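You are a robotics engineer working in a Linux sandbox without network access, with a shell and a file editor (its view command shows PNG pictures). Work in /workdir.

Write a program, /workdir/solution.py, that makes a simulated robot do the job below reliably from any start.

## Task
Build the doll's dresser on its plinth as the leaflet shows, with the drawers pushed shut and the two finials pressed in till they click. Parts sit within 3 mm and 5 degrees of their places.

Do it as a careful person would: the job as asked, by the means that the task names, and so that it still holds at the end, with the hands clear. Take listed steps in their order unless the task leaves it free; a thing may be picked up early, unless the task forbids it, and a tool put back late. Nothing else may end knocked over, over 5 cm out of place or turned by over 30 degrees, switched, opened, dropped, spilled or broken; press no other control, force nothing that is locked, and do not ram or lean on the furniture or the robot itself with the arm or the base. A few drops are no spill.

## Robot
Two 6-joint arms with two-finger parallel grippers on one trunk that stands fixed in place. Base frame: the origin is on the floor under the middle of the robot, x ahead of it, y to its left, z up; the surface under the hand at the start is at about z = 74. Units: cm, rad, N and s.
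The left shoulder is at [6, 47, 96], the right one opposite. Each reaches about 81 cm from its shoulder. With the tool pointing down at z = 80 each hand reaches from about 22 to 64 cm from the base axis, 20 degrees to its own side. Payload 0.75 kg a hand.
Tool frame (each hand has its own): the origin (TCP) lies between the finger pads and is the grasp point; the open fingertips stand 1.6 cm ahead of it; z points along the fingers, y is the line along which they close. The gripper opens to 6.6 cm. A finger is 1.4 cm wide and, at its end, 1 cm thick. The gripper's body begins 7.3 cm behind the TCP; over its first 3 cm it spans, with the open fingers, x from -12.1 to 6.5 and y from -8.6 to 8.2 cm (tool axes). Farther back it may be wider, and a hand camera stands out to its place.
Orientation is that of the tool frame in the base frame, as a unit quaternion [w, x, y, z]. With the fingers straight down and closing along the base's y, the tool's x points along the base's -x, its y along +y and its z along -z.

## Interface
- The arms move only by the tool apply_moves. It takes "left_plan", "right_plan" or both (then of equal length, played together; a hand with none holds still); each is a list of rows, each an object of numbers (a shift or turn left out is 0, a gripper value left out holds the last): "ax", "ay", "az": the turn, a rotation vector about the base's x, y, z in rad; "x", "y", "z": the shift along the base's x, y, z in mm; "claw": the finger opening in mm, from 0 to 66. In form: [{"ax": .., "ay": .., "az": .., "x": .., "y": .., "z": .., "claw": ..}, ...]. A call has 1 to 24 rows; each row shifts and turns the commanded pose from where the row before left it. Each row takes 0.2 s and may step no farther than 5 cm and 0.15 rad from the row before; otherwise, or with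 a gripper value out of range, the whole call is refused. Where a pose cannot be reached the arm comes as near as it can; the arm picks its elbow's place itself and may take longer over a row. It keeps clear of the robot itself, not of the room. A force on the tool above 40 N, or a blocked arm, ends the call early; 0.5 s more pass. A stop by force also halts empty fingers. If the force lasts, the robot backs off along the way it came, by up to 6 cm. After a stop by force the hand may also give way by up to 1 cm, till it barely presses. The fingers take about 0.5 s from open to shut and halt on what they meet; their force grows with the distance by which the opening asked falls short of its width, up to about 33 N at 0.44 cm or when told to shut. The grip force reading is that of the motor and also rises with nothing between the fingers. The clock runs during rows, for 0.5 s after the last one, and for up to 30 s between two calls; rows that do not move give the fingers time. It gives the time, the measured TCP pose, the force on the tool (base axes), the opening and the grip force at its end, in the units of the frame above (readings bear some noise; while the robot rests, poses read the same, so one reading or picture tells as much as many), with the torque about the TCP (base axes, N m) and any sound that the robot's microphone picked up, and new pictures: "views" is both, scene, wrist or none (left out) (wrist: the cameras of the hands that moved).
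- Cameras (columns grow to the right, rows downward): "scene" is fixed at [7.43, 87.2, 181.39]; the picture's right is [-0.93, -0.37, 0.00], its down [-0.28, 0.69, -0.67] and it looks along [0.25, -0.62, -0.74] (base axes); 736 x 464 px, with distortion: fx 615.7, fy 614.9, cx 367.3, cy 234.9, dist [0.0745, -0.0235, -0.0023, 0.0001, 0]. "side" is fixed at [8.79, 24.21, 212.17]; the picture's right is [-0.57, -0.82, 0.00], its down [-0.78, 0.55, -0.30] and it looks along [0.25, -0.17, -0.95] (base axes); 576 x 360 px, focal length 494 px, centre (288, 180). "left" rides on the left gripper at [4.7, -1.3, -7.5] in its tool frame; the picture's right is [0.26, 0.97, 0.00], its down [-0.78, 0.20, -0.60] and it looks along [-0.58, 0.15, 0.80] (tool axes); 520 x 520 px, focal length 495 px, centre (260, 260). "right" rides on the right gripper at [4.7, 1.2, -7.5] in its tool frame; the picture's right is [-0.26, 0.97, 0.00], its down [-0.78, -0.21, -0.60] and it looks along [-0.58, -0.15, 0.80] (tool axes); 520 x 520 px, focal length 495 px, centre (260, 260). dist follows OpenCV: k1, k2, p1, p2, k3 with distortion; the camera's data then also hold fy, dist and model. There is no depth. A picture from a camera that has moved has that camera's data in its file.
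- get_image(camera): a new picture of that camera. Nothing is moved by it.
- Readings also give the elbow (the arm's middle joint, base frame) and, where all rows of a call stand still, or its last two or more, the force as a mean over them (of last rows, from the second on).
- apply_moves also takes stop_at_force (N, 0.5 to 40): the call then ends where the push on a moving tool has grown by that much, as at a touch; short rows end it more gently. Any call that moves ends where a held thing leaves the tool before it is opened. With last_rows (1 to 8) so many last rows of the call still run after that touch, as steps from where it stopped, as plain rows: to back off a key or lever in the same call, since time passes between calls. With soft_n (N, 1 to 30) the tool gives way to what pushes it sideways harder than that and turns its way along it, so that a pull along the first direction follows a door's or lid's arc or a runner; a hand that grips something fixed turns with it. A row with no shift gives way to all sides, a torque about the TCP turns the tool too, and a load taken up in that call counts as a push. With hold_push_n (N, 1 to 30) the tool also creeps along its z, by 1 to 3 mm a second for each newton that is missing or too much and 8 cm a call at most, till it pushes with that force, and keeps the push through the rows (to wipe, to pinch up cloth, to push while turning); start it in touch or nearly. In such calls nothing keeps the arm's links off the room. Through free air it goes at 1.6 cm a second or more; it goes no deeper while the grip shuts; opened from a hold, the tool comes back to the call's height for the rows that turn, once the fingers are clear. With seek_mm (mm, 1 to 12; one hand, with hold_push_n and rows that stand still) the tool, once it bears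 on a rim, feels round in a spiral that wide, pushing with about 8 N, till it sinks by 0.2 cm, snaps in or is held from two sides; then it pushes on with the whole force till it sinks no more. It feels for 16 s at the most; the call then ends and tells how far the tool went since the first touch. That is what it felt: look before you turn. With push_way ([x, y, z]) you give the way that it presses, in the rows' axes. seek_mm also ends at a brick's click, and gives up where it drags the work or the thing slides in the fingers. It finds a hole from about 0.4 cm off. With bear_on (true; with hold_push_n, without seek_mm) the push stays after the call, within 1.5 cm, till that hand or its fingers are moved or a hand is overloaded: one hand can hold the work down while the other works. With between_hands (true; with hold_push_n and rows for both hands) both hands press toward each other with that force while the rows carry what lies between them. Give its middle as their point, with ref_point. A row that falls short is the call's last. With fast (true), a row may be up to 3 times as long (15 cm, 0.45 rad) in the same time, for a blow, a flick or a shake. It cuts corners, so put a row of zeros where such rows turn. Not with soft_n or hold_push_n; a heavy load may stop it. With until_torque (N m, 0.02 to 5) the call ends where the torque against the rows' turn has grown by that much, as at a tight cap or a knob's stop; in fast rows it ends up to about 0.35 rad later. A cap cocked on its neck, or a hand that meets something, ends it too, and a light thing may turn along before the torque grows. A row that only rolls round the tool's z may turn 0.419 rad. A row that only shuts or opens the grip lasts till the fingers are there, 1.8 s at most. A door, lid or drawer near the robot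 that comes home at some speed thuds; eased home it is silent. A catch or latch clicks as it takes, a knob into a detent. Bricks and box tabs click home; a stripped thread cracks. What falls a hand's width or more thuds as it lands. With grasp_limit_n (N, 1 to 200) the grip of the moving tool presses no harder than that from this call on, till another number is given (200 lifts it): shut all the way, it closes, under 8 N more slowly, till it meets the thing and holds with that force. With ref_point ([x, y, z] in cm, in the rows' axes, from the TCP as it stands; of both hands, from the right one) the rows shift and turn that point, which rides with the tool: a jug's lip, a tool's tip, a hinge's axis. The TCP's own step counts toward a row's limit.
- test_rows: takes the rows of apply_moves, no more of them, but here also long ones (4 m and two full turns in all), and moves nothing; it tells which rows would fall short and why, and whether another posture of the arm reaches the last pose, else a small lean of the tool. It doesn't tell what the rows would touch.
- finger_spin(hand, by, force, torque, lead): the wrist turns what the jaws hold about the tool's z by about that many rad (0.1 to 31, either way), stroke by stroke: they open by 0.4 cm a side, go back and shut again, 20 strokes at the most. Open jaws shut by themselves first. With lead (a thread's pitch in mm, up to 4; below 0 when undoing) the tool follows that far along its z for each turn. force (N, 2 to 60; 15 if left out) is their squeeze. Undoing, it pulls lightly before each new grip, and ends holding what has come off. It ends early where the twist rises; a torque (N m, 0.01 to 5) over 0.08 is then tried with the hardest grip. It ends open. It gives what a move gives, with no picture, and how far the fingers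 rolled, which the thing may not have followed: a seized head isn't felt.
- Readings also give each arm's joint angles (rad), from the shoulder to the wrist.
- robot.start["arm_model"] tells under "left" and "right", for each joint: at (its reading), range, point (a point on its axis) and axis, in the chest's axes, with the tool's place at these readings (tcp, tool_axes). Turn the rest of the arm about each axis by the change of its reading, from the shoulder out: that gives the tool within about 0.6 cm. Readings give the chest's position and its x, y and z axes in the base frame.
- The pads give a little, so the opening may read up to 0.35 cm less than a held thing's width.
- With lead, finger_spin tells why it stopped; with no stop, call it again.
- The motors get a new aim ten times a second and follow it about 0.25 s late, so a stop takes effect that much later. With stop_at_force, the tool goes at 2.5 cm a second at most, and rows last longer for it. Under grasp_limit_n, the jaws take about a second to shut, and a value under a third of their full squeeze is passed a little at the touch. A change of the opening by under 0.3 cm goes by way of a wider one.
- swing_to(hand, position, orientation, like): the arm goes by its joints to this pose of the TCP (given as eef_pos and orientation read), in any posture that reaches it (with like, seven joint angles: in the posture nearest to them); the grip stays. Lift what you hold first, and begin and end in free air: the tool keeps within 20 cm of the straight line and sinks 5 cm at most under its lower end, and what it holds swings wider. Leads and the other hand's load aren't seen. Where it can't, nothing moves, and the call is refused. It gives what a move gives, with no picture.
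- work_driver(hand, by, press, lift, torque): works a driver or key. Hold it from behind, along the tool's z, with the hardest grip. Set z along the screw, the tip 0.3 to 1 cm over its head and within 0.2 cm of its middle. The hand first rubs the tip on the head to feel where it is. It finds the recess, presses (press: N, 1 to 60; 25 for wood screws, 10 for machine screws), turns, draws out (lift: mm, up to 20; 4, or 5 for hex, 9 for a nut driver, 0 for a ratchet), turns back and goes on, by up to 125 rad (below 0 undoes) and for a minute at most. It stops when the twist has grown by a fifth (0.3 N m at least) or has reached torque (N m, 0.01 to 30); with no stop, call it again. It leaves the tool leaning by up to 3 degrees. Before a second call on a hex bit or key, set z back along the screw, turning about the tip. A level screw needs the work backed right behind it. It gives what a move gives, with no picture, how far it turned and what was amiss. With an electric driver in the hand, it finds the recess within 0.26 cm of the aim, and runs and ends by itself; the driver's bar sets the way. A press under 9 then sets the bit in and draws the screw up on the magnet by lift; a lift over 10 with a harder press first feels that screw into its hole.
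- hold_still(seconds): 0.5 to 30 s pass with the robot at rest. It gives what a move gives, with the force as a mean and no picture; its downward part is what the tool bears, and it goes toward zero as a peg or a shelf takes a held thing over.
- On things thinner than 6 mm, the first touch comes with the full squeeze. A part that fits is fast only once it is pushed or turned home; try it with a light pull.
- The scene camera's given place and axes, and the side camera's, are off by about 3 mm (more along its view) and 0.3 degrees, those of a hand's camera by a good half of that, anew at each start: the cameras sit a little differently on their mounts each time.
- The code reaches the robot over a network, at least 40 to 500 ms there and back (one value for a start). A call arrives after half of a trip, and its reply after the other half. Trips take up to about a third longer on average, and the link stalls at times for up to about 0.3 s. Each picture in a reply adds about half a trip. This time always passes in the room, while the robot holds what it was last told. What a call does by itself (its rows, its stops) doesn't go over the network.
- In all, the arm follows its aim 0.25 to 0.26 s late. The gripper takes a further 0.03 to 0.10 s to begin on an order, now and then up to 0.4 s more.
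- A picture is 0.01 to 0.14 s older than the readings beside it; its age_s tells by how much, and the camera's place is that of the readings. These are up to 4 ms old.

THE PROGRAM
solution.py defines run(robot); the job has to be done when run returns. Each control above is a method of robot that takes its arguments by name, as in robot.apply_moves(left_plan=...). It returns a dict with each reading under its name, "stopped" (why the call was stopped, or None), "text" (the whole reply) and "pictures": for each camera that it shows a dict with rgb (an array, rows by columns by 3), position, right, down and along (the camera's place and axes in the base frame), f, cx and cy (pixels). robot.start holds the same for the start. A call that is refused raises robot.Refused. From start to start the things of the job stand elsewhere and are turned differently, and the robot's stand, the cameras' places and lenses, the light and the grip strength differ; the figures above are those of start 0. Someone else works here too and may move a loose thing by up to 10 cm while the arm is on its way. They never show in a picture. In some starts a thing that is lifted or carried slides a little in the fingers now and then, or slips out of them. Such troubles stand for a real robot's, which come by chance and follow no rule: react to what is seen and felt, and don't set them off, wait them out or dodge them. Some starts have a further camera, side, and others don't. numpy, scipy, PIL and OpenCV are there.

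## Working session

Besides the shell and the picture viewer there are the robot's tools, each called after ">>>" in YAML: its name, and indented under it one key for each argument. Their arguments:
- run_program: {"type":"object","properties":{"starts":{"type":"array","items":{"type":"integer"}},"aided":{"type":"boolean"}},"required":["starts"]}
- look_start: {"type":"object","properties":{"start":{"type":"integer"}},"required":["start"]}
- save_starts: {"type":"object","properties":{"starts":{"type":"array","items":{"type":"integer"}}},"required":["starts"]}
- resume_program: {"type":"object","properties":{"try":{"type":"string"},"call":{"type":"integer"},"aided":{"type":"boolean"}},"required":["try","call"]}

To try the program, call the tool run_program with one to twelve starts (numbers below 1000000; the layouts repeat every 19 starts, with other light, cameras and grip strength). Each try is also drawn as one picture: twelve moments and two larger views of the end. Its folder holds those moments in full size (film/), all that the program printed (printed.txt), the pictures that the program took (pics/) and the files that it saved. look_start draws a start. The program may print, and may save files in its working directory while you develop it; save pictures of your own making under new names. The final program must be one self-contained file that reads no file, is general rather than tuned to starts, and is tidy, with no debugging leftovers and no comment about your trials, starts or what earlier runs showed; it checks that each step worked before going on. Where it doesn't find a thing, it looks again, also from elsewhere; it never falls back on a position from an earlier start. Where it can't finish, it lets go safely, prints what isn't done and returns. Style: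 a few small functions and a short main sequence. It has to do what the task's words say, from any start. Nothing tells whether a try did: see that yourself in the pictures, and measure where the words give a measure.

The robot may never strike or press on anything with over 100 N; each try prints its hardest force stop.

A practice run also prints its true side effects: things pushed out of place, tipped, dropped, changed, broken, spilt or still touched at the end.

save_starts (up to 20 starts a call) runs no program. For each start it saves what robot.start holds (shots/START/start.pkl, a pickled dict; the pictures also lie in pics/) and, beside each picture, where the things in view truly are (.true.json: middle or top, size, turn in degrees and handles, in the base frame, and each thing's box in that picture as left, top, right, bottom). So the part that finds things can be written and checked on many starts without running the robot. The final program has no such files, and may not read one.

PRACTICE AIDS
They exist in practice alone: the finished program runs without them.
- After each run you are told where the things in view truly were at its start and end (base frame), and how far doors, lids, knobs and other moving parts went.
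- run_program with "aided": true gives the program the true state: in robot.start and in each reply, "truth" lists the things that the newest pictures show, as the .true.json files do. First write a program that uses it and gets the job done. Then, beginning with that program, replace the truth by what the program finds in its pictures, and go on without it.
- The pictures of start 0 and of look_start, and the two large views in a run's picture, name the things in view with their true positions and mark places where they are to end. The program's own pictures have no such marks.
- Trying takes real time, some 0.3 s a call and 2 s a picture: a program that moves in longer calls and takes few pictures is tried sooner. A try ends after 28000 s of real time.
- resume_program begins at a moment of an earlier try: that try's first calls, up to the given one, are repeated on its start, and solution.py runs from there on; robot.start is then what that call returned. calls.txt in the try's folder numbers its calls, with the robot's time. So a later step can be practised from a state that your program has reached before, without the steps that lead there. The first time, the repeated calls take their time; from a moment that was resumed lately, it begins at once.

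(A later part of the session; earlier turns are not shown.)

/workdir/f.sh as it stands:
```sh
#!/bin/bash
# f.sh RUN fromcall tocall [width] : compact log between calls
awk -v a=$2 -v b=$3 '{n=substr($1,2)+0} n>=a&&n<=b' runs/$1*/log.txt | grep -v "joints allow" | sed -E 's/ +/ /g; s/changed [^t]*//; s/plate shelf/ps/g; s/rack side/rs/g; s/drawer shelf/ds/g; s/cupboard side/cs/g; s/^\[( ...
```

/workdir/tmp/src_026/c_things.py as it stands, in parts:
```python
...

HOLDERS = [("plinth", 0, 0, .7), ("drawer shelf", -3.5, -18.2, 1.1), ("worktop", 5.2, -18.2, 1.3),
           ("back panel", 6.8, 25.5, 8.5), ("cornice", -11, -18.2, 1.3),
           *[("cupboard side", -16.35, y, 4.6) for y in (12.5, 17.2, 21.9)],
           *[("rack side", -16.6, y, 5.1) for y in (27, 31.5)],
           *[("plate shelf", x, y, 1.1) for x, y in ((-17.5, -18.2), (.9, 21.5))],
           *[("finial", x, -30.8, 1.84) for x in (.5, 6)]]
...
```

```bash
cd /workdir && for s in 136 138; do echo == $s; awk '/=== STEP 12/{f=1} f&&/fit_in/{g=1} g' runs/026_start$s/log.txt | sed -E 's/ +/ /g; s/plate shelf/ps/g; s/rack side/rs/g; s/drawer shelf/ds/g; s/cupboard side/cs/g; s/^\[([0-9]+) [0-9]+s\]/\1/; s/ F \[.*open/ o/' | cut -c1-140 | head -62; done
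```

```text
== 136
549 fit_in ps to [ 0.8 0. 12.15]
558 look100 l -0.3 -1.9 +0.3|-0.2 -0.1 -0.1 r -0.2 +0.1 +0.8|+0.0 +0.0 -0.1 all 562/622
558 ps 107/119 togo 3.39 off -33.3 -1.5 -0.2|-0.0 -0.1 +0.7 changed +0.8 -0.1 +2.1|+0.5 -0.9 -0.0
558 pass_gate 2.4
559 l move +5.8 +1.8 +0.9 miss +0.2 -1.4 -0.3|-0.4 +0.2 -0.4 o 0.49/21.5 
560 l move -0.2 +1.4 +0.3 miss +1.0 +0.1 -0.6|+0.0 +0.0 +0.3 o 0.49/22.0 
561 l move +7.5 -0.1 +0.6 miss -0.8 -1.0 -0.3|-0.1 +0.0 +0.1 o 0.49/21.8 
563 look101 l -0.0 +0.2 -0.0|+0.1 -0.1 -0.0 r +0.1 +0.1 +0.1|-0.0 -0.0 -0.0 all 610/665
563 ps 113/134 togo 2.03 off -20.2 -0.8 +0.3|-0.0 -0.0 -0.3 changed -0.0 -0.0 -0.2|-0.0 +0.4 -0.0
563 pass_gate 1.2
564 l move +4.5 +0.7 +0.4 miss -0.3 -0.7 +0.2|-0.2 +0.1 -0.0 o 0.49/21.5 
565 l move +7.4 -1.3 -0.1 miss +0.7 +0.4 +0.3|+0.0 +0.2 +0.2 o 0.49/21.9 
566 l move +0.7 +3.3 -0.4 miss -0.1 +0.8 -1.1|-0.0 +0.0 +0.0 o 0.49/22.1 
567 l move +0.1 -2.6 +1.1 miss +0.1 -0.3 -0.8|+0.3 +0.1 -0.1 o 0.49/21.9 
569 look102 l +0.0 +0.2 +0.2|+0.0 -0.0 +0.0 r +0.1 -0.1 +0.1|+0.0 -0.0 -0.0 all 620/644
569 ps 113/117 togo 0.74 off -7.3 -0.4 -0.0|+0.3 -0.1 -0.0 changed +0.2 +0.0 -0.3|+0.2 -0.0 +0.0
569 let_go 
571 l move -12.0 +0.1 +0.1 miss +0.1 +0.4 -0.0|+0.3 -0.1 -0.1 o 1.61/0.1 
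572 l move -23.0 +0.2 +0.2 miss +0.1 +0.0 +0.0|+0.3 -0.1 +0.2 o 1.61/0.0 
572 seat 
574 look103 l +0.2 -0.3 +0.4|-0.0 +0.1 -0.1 r -0.1 +0.0 -0.1|+0.0 -0.0 +0.0 all 774/794
574 ps 155/156 togo 0.76 off -7.5 -0.4 -0.2|-0.0 -0.5 +0.1 changed -0.3 -0.0 -0.2|-0.3 -0.4 +0.1
574 press ps 0.0
578 look104 l +0.0 -0.1 +0.1|-0.0 +0.1 -0.2 r -0.4 -0.2 -0.7|+0.0 +0.1 +0.1 all 1096/1185
578 ps 179/202 togo 0.73 off -7.7 -0.7 -0.3|-0.1 -0.3 -0.0 changed -0.2 -0.3 -0.1|-0.0 +0.3 -0.1
579 l move +19.8 +0.5 +0.0 miss +0.3 -1.2 +0.9|-0.1 +0.4 -0.3 o 0.0/17.5 
580 l move -0.3 +1.2 -0.9 miss +1.1 +0.7 -0.5|+0.0 -0.4 -0.1 o 0.0/17.2 
581 l move +14.1 -0.2 +0.7 miss +0.0 -0.1 -1.1|-0.1 +0.2 -0.3 o 0.0/17.5 
582 l move -10.0 -0.0 +0.0 miss -0.4 +0.5 -1.3|-0.0 +0.2 +0.1 o 0.0/17.3 
583 l move -23.8 -0.3 +2.5 miss +0.3 +0.8 -0.5|-0.2 +0.2 +0.0 o 3.49/0.1 
585 look105 l -0.3 +0.1 +0.2|-0.0 +0.0 -0.0 r +0.1 -0.2 -0.0|+0.0 +0.0 -0.1 all 1091/1159
585 ps 159/163 togo 0.06 off -0.6 -0.8 -0.3|-0.1 +0.1 -0.2 changed -0.6 -0.8 -0.3|-0.1 +0.1 -0.2
585 === STEP 13 ps
585 take ps at [ 0.91 21.51 1.1 ] left w2.4 at [0. 4.8 0. ] z[ 0. -0.21 -0.98] cam[ 0. 1. -0.2]
589 look106 l -1.9 -1.9 -4.6|-0.4 +1.0 +0.1 all 333/365
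589 ps 236/237 at [ 0.91 21.51 1.11] [-0.1 -0.2 -0. ] changed -0.0 +0.0 +0.0|-0.3 -0.1 -0.1
590 l move +2.6 -0.0 -15.3 miss -0.4 -0.6 -0.2|-0.0 +0.2 -0.2 o 3.41/0.1 
591 l move +0.4 -2.6 -14.5 miss -0.6 -1.4 -1.3|+0.2 +0.3 -0.1 o 3.41/0.0 
593 l move +0.0 +0.0 +26.9 miss +0.4 -0.4 -1.4|+0.0 -0.1 -0.2 o 2.34/22.0 
593 hand_over 
597 look107 l -0.6 -0.4 +1.6|-0.2 +0.2 -0.2 all 251/264
597 ps 208/221 at [-14.87 -6.09 9.9 ] [-33.5 43.8 34. ] changed +1.1 +0.5 -1.7|-0.3 -0.1 -0.5
597 take ps at [-14.87 -6.09 9.9 ] right w0.6 at [-0.5 0. 0. ] z[0.81 0.59 0. ] cam[-0.6 0.8 0. ]
600 look108 l -0.1 +0.3 +0.3|+0.1 -0.1 -0.1 r +0.2 +0.4 -0.1|+0.0 -0.1 -0.0 all 818/867
600 ps 358/369 at [-14.93 -6.01 9.83] [-32.9 43.4 34.4] changed +0.2 +0.0 -0.2|-0.5 +0.1 -0.1
601 r move +0.2 +11.2 -17.6 miss +1.4 +0.8 +0.8|+0.1 -0.0 +0.0 o 1.65/0.0 
602 r move -1.4 -0.8 -0.8 miss +1.1 -1.2 +0.1|-0.2 -0.2 +0.1 o 1.65/0.0 
603 r move -0.5 +11.1 -12.6 miss -0.7 -0.8 +0.2|+0.1 +0.0 -0.1 o 1.65/0.0 
606 l move +3.8 +9.6 +6.2 miss -0.5 +0.1 +0.2|-0.1 +0.2 -0.3 o 3.45/0.2 
607 l move +7.4 +18.3 +11.8 miss -0.8 +0.0 -1.2|-0.1 +0.2 -0.0 o 3.45/0.1 
607 fit_in ps to [ 0.8 0. 14.95]
615 look109 l -0.9 +0.4 -1.2|+0.1 +0.1 +0.0 r -0.0 +0.6 +1.5|+0.2 +0.3 -0.1 all 877/941
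615 ps 146/167 togo 3.48 off -34.5 +0.9 +3.1|-0.3 -0.2 +0.6 changed -0.3 +0.2 +2.2|-0.3 +0.7 -0.3
615 pass_gate 2.4
616 r move +6.7 -1.2 -2.3 miss -0.7 +0.5 -0.7|+0.0 +0.0 -0.3 o 0.5/22.0 
617 r move +0.7 -0.5 +0.7 miss -1.5 +1.1 +0.2|-0.0 -0.0 +0.1 o 0.5/22.2 
618 r move +1.5 -1.1 -0.2 miss +0.3 +1.0 -0.6|+0.0 -0.3 -0.1 o 0.5/21.9 
619 r move -0.3 -1.0 +0.6 miss +0.0 +0.1 +0.6|-0.2 +0.0 +0.1 o 0.5/21.5 
620 r move +8.5 -0.1 -0.6 miss -1.5 +0.3 +0.7|+0.1 +0.2 +0.0 o 0.5/22.1 
622 look110 l -0.1 +0.1 +0.1|+0.0 -0.0 +0.0 r -0.2 +0.1 -0.5|-0.2 -0.2 +0.0 all 822/867
622 ps 155/159 togo 2.21 off -20.3 +2.3 +0.8|-0.2 -0.2 -0.2 changed +1.5 -0.1 +1.8|-0.1 -0.3 -0.1
622 mate rs [ 0.8 6.2 13.4] 68/78 off +1.4 +0.3 +0.5|-0.5 +2.4 -0.3
== 138
450 fit_in ps to [ 0.8 0. 12.15]
458 look84 l +1.7 +1.0 +1.6|-0.1 -0.4 +0.3 r +0.1 -0.2 +0.0|-0.0 +0.0 -0.1 all 744/811
458 ps 135/142 togo 3.34 off -32.4 +1.6 +2.3|-0.2 -1.7 +1.2 changed +0.3 +0.0 +1.7|+0.4 -0.3 -0.1
458 pass_gate 2.4
459 l move +5.0 -0.5 -1.0 miss +0.5 +1.2 +1.7|+0.1 -0.3 +0.5 o 0.49/28.6 
460 l move -0.5 -1.2 -1.7 miss -0.4 +0.8 -0.3|-0.4 -0.4 +0.2 o 0.49/29.4 
461 l move +0.4 -0.8 +0.3 miss +0.7 +0.3 +0.2|+0.0 -0.1 +0.0 o 0.49/28.5 
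462 l move +7.8 -0.3 -0.2 miss -0.3 +0.4 +0.3|-0.4 -0.0 +0.1 o 0.49/28.6 
464 look85 l -0.1 +0.1 -0.2|+0.0 -0.0 -0.0 r -0.0 -0.1 -0.2|-0.0 +0.0 -0.0 all 702/731
464 ps 132/132 togo 1.95 off -19.5 +1.0 +0.8|-0.2 -0.1 -0.1 changed +0.0 +0.0 +0.2|+0.1 +0.1 +0.1
464 pass_gate 1.2
465 l move +3.9 -1.0 -0.1 miss -1.1 +0.2 +0.1|-0.2 +0.0 +0.3 o 0.49/28.7 
466 l move +8.0 -2.0 -0.1 miss -0.3 -0.1 +0.7|-0.1 +0.1 +0.0 o 0.49/28.7 
467 l move +1.9 +3.7 -0.7 miss -1.1 -0.6 +0.6|-0.3 -0.4 +0.1 o 0.49/29.1 
468 l move +1.1 -1.3 -0.6 miss -0.5 +0.4 +1.1|-0.1 -0.1 +0.1 o 0.49/29.1 
470 look86 l +0.1 -0.4 -0.0|+0.0 -0.0 -0.1 r +0.0 +0.1 -0.2|+0.0 -0.1 +0.0 all 650/688
470 ps 133/134 togo 0.92 off -8.1 -0.1 +1.9|-0.1 -0.2 +0.2 changed +0.1 -0.0 -0.6|+0.0 -0.2 +0.0
470 mate rs [ 0.8 -6.2 13.4] 48/56 off +1.4 +1.2 +0.5|-0.4 +1.0 +0.0
470 mate rs [ 0.8 6.2 13.4] 34/40 off +0.8 +1.7 +0.2|-0.1 +0.6 +0.0
471 l move +3.4 -1.7 -1.0 miss -1.4 -0.3 -0.5|-0.2 -0.1 +0.1 o 0.49/28.8 
472 l move +2.1 +4.0 +0.3 miss -0.6 -0.3 +0.4|-0.3 -0.4 +0.2 o 0.49/28.6 
473 l move +0.6 -1.5 -0.4 miss -1.0 +0.3 +3.1|-0.1 -0.5 +0.2 o 0.49/29.2 
475 look87 l -0.0 +0.1 -0.1|-0.0 +0.0 -0.0 r -0.1 -0.1 -0.3|-0.0 +0.0 +0.0 all 589/649
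475 ps 98/99 togo 0.62 off -5.2 +0.5 +3.9|-0.0 -0.4 +0.5 changed -0.1 +0.0 -0.0|-0.0 -0.3 +0.1
475 REFOUND rs 26/47 -> 34/43 by +1.5 +1.6 +1.1|-3.0 +2.5 -0.1
475 let_go 
477 l move -12.0 +0.0 +0.0 miss -0.8 -1.0 +0.6|-0.3 -0.3 +0.5 o 1.58/0.0 
478 l move -23.0 -0.1 -0.1 miss -1.3 -0.6 +0.6|-0.3 -0.3 +0.6 o 1.58/0.1 
478 seat 
480 look88 l -0.0 +0.4 -0.2|+0.0 -0.1 +0.0 r -0.2 +0.1 +0.5|+0.0 +0.0 +0.0 all 638/846 MISSED ps 53/230
480 ps 53/230 togo 1.29 off -12.7 +1.3 -0.4|+2.8 +0.0 -0.3 changed -7.5 +0.8 -4.3|+2.9 +0.4 -0.8
480 mate rs [ 0.8 -6.2 13.4] 55/61 off -0.0 -1.5 -0.1|+2.2 +0.4 +0.0
480 mate rs [ 0.8 6.2 13.4] 38/45 off -0.1 -0.8 -0.1|+1.7 +0.3 -0.2
480 view_closely [ 0.8 0. 12.2] 0
485 look89 l -1.4 -0.5 +0.4|+0.0 +0.1 +0.3 r +0.2 +0.5 +0.5|+0.2 +0.0 +0.0 all 1734/1967
485 ps 204/300 togo 1.27 off -11.7 +1.8 -1.0|+4.6 +3.1 -1.7 changed +1.0 +0.5 -0.6|+1.8 +3.1 -1.3
485 mate rs [ 0.8 -6.2 13.4] 165/173 off -0.8 -1.6 +0.1|+2.4 +0.3 -0.1
485 mate rs [ 0.8 6.2 13.4] 110/151 off -1.3 -1.6 +0.2|+2.5 +0.1 -0.5
485 MISHAP in seat the ps is not in its joints
485 PRINT Trying again: the ps is not in its joints.
485 recover 
485 take ps at [-0.37 0.18 12.05] left w0.6 at [-0.9 1.5 0. ] z[1. 0. 0.] cam[ 0. -1. 0.]
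490 look90 l +2.5 +0.5 +0.5|-0.1 +0.1 -0.2 all 680/742
490 ps 115/170 togo 1.19 off -11.7 +1.7 -1.4|+3.6 -1.4 -0.3 changed +0.0 -0.1 -0.4|-1.0 -4.6 +1.3
490 mate rs [ 0.8 6.2 13.4] 83/84 off -0.1 -1.3 +0.5|+2.1 +0.4 +0.0
491 l move +18.8 -0.8 -5.1 miss -0.8 +1.1 +1.1|-0.3 -0.6 +0.6 o 1.6/0.0 
492 l move +15.8 -1.1 -0.7 miss +1.4 -0.1 +1.9|+0.2 -0.7 +0.2 o 1.6/0.2 
494 l move -22.3 +0.0 +0.0 miss +0.8 +0.2 +2.4|-0.1 -0.4 +0.3 o 0.48/29.2 
494 fit_in ps to [ 0.8 0. 12.15]
498 look91 l +0.9 -0.7 +0.8|-0.2 -0.1 -0.0 r +4.8 +0.0 +0.4|-0.5 -2.2 +1.4 all 315/1061 MISSED worktop 26/248 MISSED back panel 9/156 MISSED
498 ps 152/210 togo 3.08 off -30.1 +1.3 +4.2|-0.1 -1.3 -0.7 changed +0.8 +0.0 +2.1|+0.9 +1.4 +0.3
498 mate worktop [0. 0. 8.9] 26/248 off +0.1 +1.9 +0.2|-0.1 +0.3 -0.0
498 MISHAP in fit_in the rs is not in its place
498 PRINT Trying again: the rs is not in its place.
498 recover 
500 l move -4.4 +0.0 -0.0 miss -1.0 +0.3 -0.3|-0.0 -0.2 +0.3 o 0.48/29.2 
501 l move +0.0 +0.0 -0.0 miss -0.0 +0.3 +0.5|-0.2 -0.2 +0.1 o 0.48/29.3 
501 study_hold 
504 look92 l -0.9 +0.7 -1.4|+0.2 +0.1 +0.1 r -1.2 -0.6 +2.2|+0.6 +2.2 -0.9 all 527/788 MISSED rs 12/50 MISSED rs 4/89
504 ps 132/160 togo 4.00 off -38.0 +0.6 +3.7|-0.8 -1.0 -2.1 changed +1.6 -0.1 -0.4|-0.4 +1.9 -0.3
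504 inspect 
504 view_closely [0. 0. 6.7] 0
```

```bash
cd /workdir && ./f.sh 026_start136 600 660 | cut -c1-260
```

```text
600 look108 l -0.1 +0.3 +0.3|+0.1 -0.1 -0.1 r +0.2 +0.4 -0.1|+0.0 -0.1 -0.0 all 818/867
600 ps 358/369 at [-14.93 -6.01 9.83] [-32.9 43.4 34.4] 
601 r move +0.2 +11.2 -17.6 miss +1.4 +0.8 +0.8|+0.1 -0.0 +0.0 o 1.65/0.0 
602 r move -1.4 -0.8 -0.8 miss +1.1 -1.2 +0.1|-0.2 -0.2 +0.1 o 1.65/0.0 
603 r move -0.5 +11.1 -12.6 miss -0.7 -0.8 +0.2|+0.1 +0.0 -0.1 o 1.65/0.0 
606 l move +3.8 +9.6 +6.2 miss -0.5 +0.1 +0.2|-0.1 +0.2 -0.3 o 3.45/0.2 
607 l move +7.4 +18.3 +11.8 miss -0.8 +0.0 -1.2|-0.1 +0.2 -0.0 o 3.45/0.1 
607 fit_in ps to [ 0.8 0. 14.95]
615 look109 l -0.9 +0.4 -1.2|+0.1 +0.1 +0.0 r -0.0 +0.6 +1.5|+0.2 +0.3 -0.1 all 877/941
615 ps 146/167 togo 3.48 off -34.5 +0.9 +3.1|-0.3 -0.2 +0.6 
615 pass_gate 2.4
616 r move +6.7 -1.2 -2.3 miss -0.7 +0.5 -0.7|+0.0 +0.0 -0.3 o 0.5/22.0 
617 r move +0.7 -0.5 +0.7 miss -1.5 +1.1 +0.2|-0.0 -0.0 +0.1 o 0.5/22.2 
618 r move +1.5 -1.1 -0.2 miss +0.3 +1.0 -0.6|+0.0 -0.3 -0.1 o 0.5/21.9 
619 r move -0.3 -1.0 +0.6 miss +0.0 +0.1 +0.6|-0.2 +0.0 +0.1 o 0.5/21.5 
620 r move +8.5 -0.1 -0.6 miss -1.5 +0.3 +0.7|+0.1 +0.2 +0.0 o 0.5/22.1 
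622 look110 l -0.1 +0.1 +0.1|+0.0 -0.0 +0.0 r -0.2 +0.1 -0.5|-0.2 -0.2 +0.0 all 822/867
622 ps 155/159 togo 2.21 off -20.3 +2.3 +0.8|-0.2 -0.2 -0.2 
622 mate rs [ 0.8 6.2 13.4] 68/78 off +1.4 +0.3 +0.5|-0.5 +2.4 -0.3
623 r move +4.1 -2.8 -0.1 miss -1.8 +0.6 +0.2|+0.1 +0.1 +0.3 o 0.5/22.1 
625 look111 l -0.1 +0.2 -0.0|-0.0 -0.0 +0.0 r +0.0 -0.0 -0.0|+0.0 -0.1 -0.0 all 786/853
625 ps 151/153 togo 1.86 off -17.7 +0.1 +0.9|+0.2 -0.1 +0.2 
625 mate rs [ 0.8 -6.2 13.4] 33/36 off +0.4 -1.6 -0.0|+0.7 -0.0 -0.4
625 pass_gate 1.2
626 r move +2.7 -0.0 -0.0 miss -1.8 +0.2 +0.1|+0.3 +0.0 -0.0 o 0.5/22.2 
627 r move +8.7 -2.0 -0.1 miss -1.2 +0.8 +0.6|-0.0 +0.1 +0.0 o 0.5/22.3 
628 r move +2.9 +2.8 -0.6 miss +0.9 +0.2 +0.2|+0.0 +0.1 +0.2 o 0.5/21.7 
629 r move -0.9 -2.0 -0.2 miss +0.0 -0.5 +0.3|-0.1 +0.3 -0.0 o 0.5/22.6 
631 look112 l +0.1 +0.1 -0.2|+0.0 +0.0 -0.0 r +0.2 -0.1 -0.2|-0.0 -0.1 -0.1 all 791/849
631 ps 154/154 togo 1.08 off -5.9 -0.7 +0.8|-0.2 +0.2 -0.0 
631 mate ds [-0.35 0. 4.92] 9/15 off +1.2 +0.0 +0.8|-0.3 +1.9 +0.1
631 mate worktop [0. 0. 8.9] 243/244 off +2.4 -0.1 +0.6|-0.2 +2.1 +0.2
631 mate back panel [2.23 0. 8.9 ] 76/87 off +2.6 -0.2 -0.4|-0.2 +1.8 -0.1
631 mate cs [-0.35 -6.2 4.9 ] 20/28 off +1.2 +0.4 +0.7|-0.0 +1.9 -0.0
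631 mate cs [-0.35 0. 4.9 ] 9/9 off +1.1 +0.2 +0.7|-0.1 +1.8 -0.0
631 mate cs [-0.35 6.2 4.9 ] 6/6 off +1.1 -0.4 +0.7|+0.2 +1.7 +0.0
631 mate rs [ 0.8 -6.2 13.4] 29/33 off +4.2 -1.3 +0.6|-0.3 +2.4 -0.2
631 mate rs [ 0.8 6.2 13.4] 63/72 off +3.3 -0.9 +0.6|+1.0 +2.8 +0.0
631 mate ps [ 0.8 0. 12.15] 135/142 off +3.0 -0.9 +0.3|-0.3 +2.2 +0.2
631 mate red drawer [-0.95 3.1 2.93] 0/0 off +0.5 +0.0 +0.9|+0.0 +1.9 -0.0
631 mate blue drawer [-0.95 -3.1 6.75] 20/21 off +1.8 -0.3 +1.0|-0.1 +2.0 -0.2
631 mate red drawer [-0.95 -3.1 2.93] 12/18 off +0.7 -0.4 +1.0|-0.6 +2.1 +0.0
631 mate blue drawer [-0.95 3.1 6.75] 0/0 off +1.7 +0.0 +0.9|+0.0 +1.9 -0.0
632 r move -11.5 +0.7 -0.1 miss +2.5 -1.5 -1.2|-0.6 -0.2 -0.2 o 0.5/21.8 
634 look113 l +0.1 +0.0 +0.2|-0.0 -0.0 -0.0 r -0.3 +0.2 +0.1|+0.0 +0.0 +0.0 all 784/826
634 ps 160/161 togo 1.49 off -15.3 -1.3 -0.3|-0.5 -0.1 -0.0 
635 r move -0.7 +2.0 +0.8 miss -0.2 +0.3 -0.4|-0.0 +0.2 +0.1 o 0.5/22.1 
636 r move +7.3 -2.1 +0.3 miss -1.2 +1.2 +0.4|-0.5 +0.0 +0.2 o 0.5/21.3 
637 r move +2.6 +2.4 -0.3 miss +0.6 +0.1 +0.4|-0.0 -0.1 -0.0 o 0.5/22.0 
638 r move -0.6 -1.9 -0.4 miss -0.0 -0.1 +0.5|-0.3 +0.1 -0.3 o 0.5/21.8 
640 look114 l +0.0 +0.0 -0.2|-0.0 -0.0 -0.0 r +0.2 -0.0 -0.1|-0.0 -0.0 -0.0 all 798/860
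640 ps 163/164 togo 1.25 off -7.3 +0.4 +0.9|-0.3 -0.0 -0.6 
640 mate ds [-0.35 0. 4.92] 13/18 off +1.0 +0.0 +0.7|-0.1 +1.7 +0.0
640 mate worktop [0. 0. 8.9] 219/220 off +2.0 -0.0 +0.5|-0.2 +1.6 -0.1
640 mate back panel [2.23 0. 8.9 ] 117/132 off +2.2 -0.0 -0.4|-0.1 +1.3 +0.0
640 mate cs [-0.35 -6.2 4.9 ] 20/27 off +1.1 +0.5 +0.7|+0.1 +1.7 -0.0
640 mate cs [-0.35 0. 4.9 ] 8/8 off +1.0 +0.3 +0.6|-0.1 +1.6 -0.0
640 mate cs [-0.35 6.2 4.9 ] 9/9 off +0.9 -0.2 +0.6|+0.1 +1.5 +0.0
640 mate rs [ 0.8 -6.2 13.4] 32/35 off +3.9 -1.4 +0.6|-0.1 +2.2 -0.4
640 mate rs [ 0.8 6.2 13.4] 64/73 off +3.3 -0.9 +0.7|+1.0 +2.7 -0.1
640 mate ps [ 0.8 0. 12.15] 107/121 off +3.0 -0.9 +0.4|-0.0 +2.0 +0.2
640 mate red drawer [-0.95 3.1 2.93] 0/0 off +0.5 +0.0 +0.8|+0.0 +1.7 -0.0
640 mate blue drawer [-0.95 -3.1 6.75] 19/21 off +1.4 +0.0 +0.8|-0.3 +1.7 -0.1
640 mate red drawer [-0.95 -3.1 2.93] 10/14 off +0.3 -0.1 +0.8|-0.2 +1.7 -0.1
640 mate blue drawer [-0.95 3.1 6.75] 2/2 off +1.5 -0.4 +0.8|+0.0 +1.7 -0.0
641 r move -11.1 +0.1 -0.3 miss +3.0 -1.7 -0.3|-0.2 +0.0 -0.7 o 0.5/21.5 
643 look115 l +0.0 +0.2 +0.0|-0.0 +0.0 +0.0 r -0.2 +0.1 +0.2|-0.0 +0.0 -0.0 all 791/849
643 ps 169/169 togo 1.43 off -15.9 -0.9 +0.4|-0.2 +0.1 -0.3 
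643 mate rs [ 0.8 -6.2 13.4] 32/36 off -1.6 -2.6 -0.0|+2.5 -1.2 -0.3
643 mate rs [ 0.8 6.2 13.4] 58/72 off -1.9 -1.8 -0.2|+2.7 -0.7 -0.1
643 mate ps [ 0.8 0. 12.15] 131/138 off -2.0 -1.5 -0.5|+0.0 -1.2 +0.1
644 r move -1.5 +1.3 -0.5 miss +0.4 +0.8 +0.2|-0.1 -0.1 +0.1 o 0.5/22.2 
645 r move +6.8 -2.5 -0.1 miss -1.5 +0.8 +0.5|-0.3 -0.2 +0.0 o 0.5/21.7 
646 r move +2.8 +2.7 -0.6 miss +0.5 +0.5 +0.5|-0.1 -0.0 -0.2 o 0.5/22.1 
647 r move -0.5 -2.3 -0.5 miss -1.3 +1.8 +0.6|-0.2 +0.1 +0.2 o 0.5/21.4 
649 look116 l -0.0 -0.0 -0.0|-0.0 +0.0 -0.0 r +0.2 -0.1 +0.1|+0.0 -0.1 -0.0 all 838/896
649 ps 161/162 togo 1.20 off -9.9 +1.9 +0.6|-0.3 -0.1 +0.1 
649 mate rs [ 0.8 -6.2 13.4] 27/34 off +1.8 -0.4 +0.4|-1.1 +1.4 -0.4
649 mate rs [ 0.8 6.2 13.4] 64/75 off +0.9 -0.1 +0.4|+0.0 +1.6 +0.1
650 r move -10.1 -1.4 -0.7 miss +4.3 -2.7 +0.5|-0.3 -0.0 -0.5 o 0.5/22.1 
652 look117 l -0.1 +0.1 +0.0|-0.0 +0.0 -0.0 r -0.3 +0.2 -0.1|-0.0 +0.1 +0.0 all 695/821 MISSED rs 1/39 MISSED rs 19/66
652 ps 161/168 togo 1.58 off -15.8 -2.2 +0.3|-0.3 -0.1 -0.4 
652 mate ps [ 0.8 0. 12.15] 109/119 off -1.6 -2.9 -0.6|-0.1 -0.9 +0.2
652 MISHAP in pass_gate the rs is not in its place
652 MISHAP in fit_in the rs is not in its place
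652 PRINT Trying again: the rs is not in its place.
652 recover 
653 r move -20.2 -0.0 -0.0 miss +6.3 -4.2 +1.9|+0.0 -0.2 -0.7 o 0.51/22.3 
654 r move +0.0 -0.0 +0.0 miss +0.1 -0.3 -0.2|-0.1 +0.0 -0.1 o 0.51/21.6 
654 study_hold 
657 look118 l +3.3 +1.6 +3.4|-0.1 -0.1 +0.5 r +1.1 -0.2 +2.7|+0.2 -0.3 -0.1 all 416/677 MISSED rs 9/47 MISSED rs 10/44
657 ps 159/180 togo 2.97 off -28.8 -6.0 +5.0|+0.3 -1.3 -0.8 
657 mate worktop [0. 0. 8.9] 42/112 off -0.1 -2.4 -0.2|+0.5 -0.1 +0.0
657 mate back panel [2.23 0. 8.9 ] 92/167 off -1.0 -0.2 -0.1|+0.1 -2.4 +0.0
657 mate rs [ 0.8 -6.2 13.4] 9/47 off +0.1 +1.8 -0.0|-0.3 +0.0 -0.1
657 inspect 
657 view_closely [0. 0. 6.7] 0
659 look119 l -0.5 +1.9 +1.8|-0.3 +1.3 +1.1 all 650/985 MISSED cs 10/31 MISSED rs 18/80
659 ps 99/110 togo 2.52 off -25.2 -2.7 +5.2|-0.7 +0.7 -0.6 
659 mate ds [-0.35 0. 4.92] 63/87 off -0.1 +0.4 -0.0|-2.0 +0.1 +0.5
659 mate worktop [0. 0. 8.9] 237/301 off -1.8 -2.9 -0.2|-1.8 -1.5 +0.3
659 mate back panel [2.23 0. 8.9 ] 19/38 off -0.0 -0.3 +0.1|+1.6 +0.4 -0.1
659 mate cs [-0.35 0. 4.9 ] 17/29 off +0.1 -0.6 +0.1|+2.9 -0.9 -0.0
659 mate cs [-0.35 6.2 4.9 ] 15/39 off +0.3 +0.2 +0.1|+2.3 -0.2 +0.1
659 mate rs [ 0.8 -6.2 13.4] 7/22 off -0.8 -3.2 +0.0|-0.9 +0.5 +0.0
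659 mate rs [ 0.8 6.2 13.4] 18/80 off +0.2 +1.7 -0.0|-1.3 +0.1 -0.0
659 mate ps [ 0.8 0. 12.15] 63/92 off -1.3 -1.9 -0.5|-1.2 -0.5 +0.4
659 mate red drawer [-0.95 3.1 2.93] 30/37 off -0.2 +1.6 -0.1|-0.7 -0.5 +0.3
659 REFOUND cs 17/29 -> 29/30 by +0.4 +0.1 +0.1|+2.5 -0.6 -0.0
659 REFOUND back panel 19/38 -> 28/43 by -0.2 -1.5 +0.1|+0.2 +2.3 -0.2
659 search ['cs', 'rs'] -> [] clues [[-0.3, -6.2, 2.9], [0.8, 6.4, 8.0], [-0.4, 6.1, 14.0]]
659 lay_down [-17. -30. 5.63] [[-0.3, 0.4, -0.9], [0.5, -0.7, -0.5], [-0.8, -0.6, -0.0]]
```

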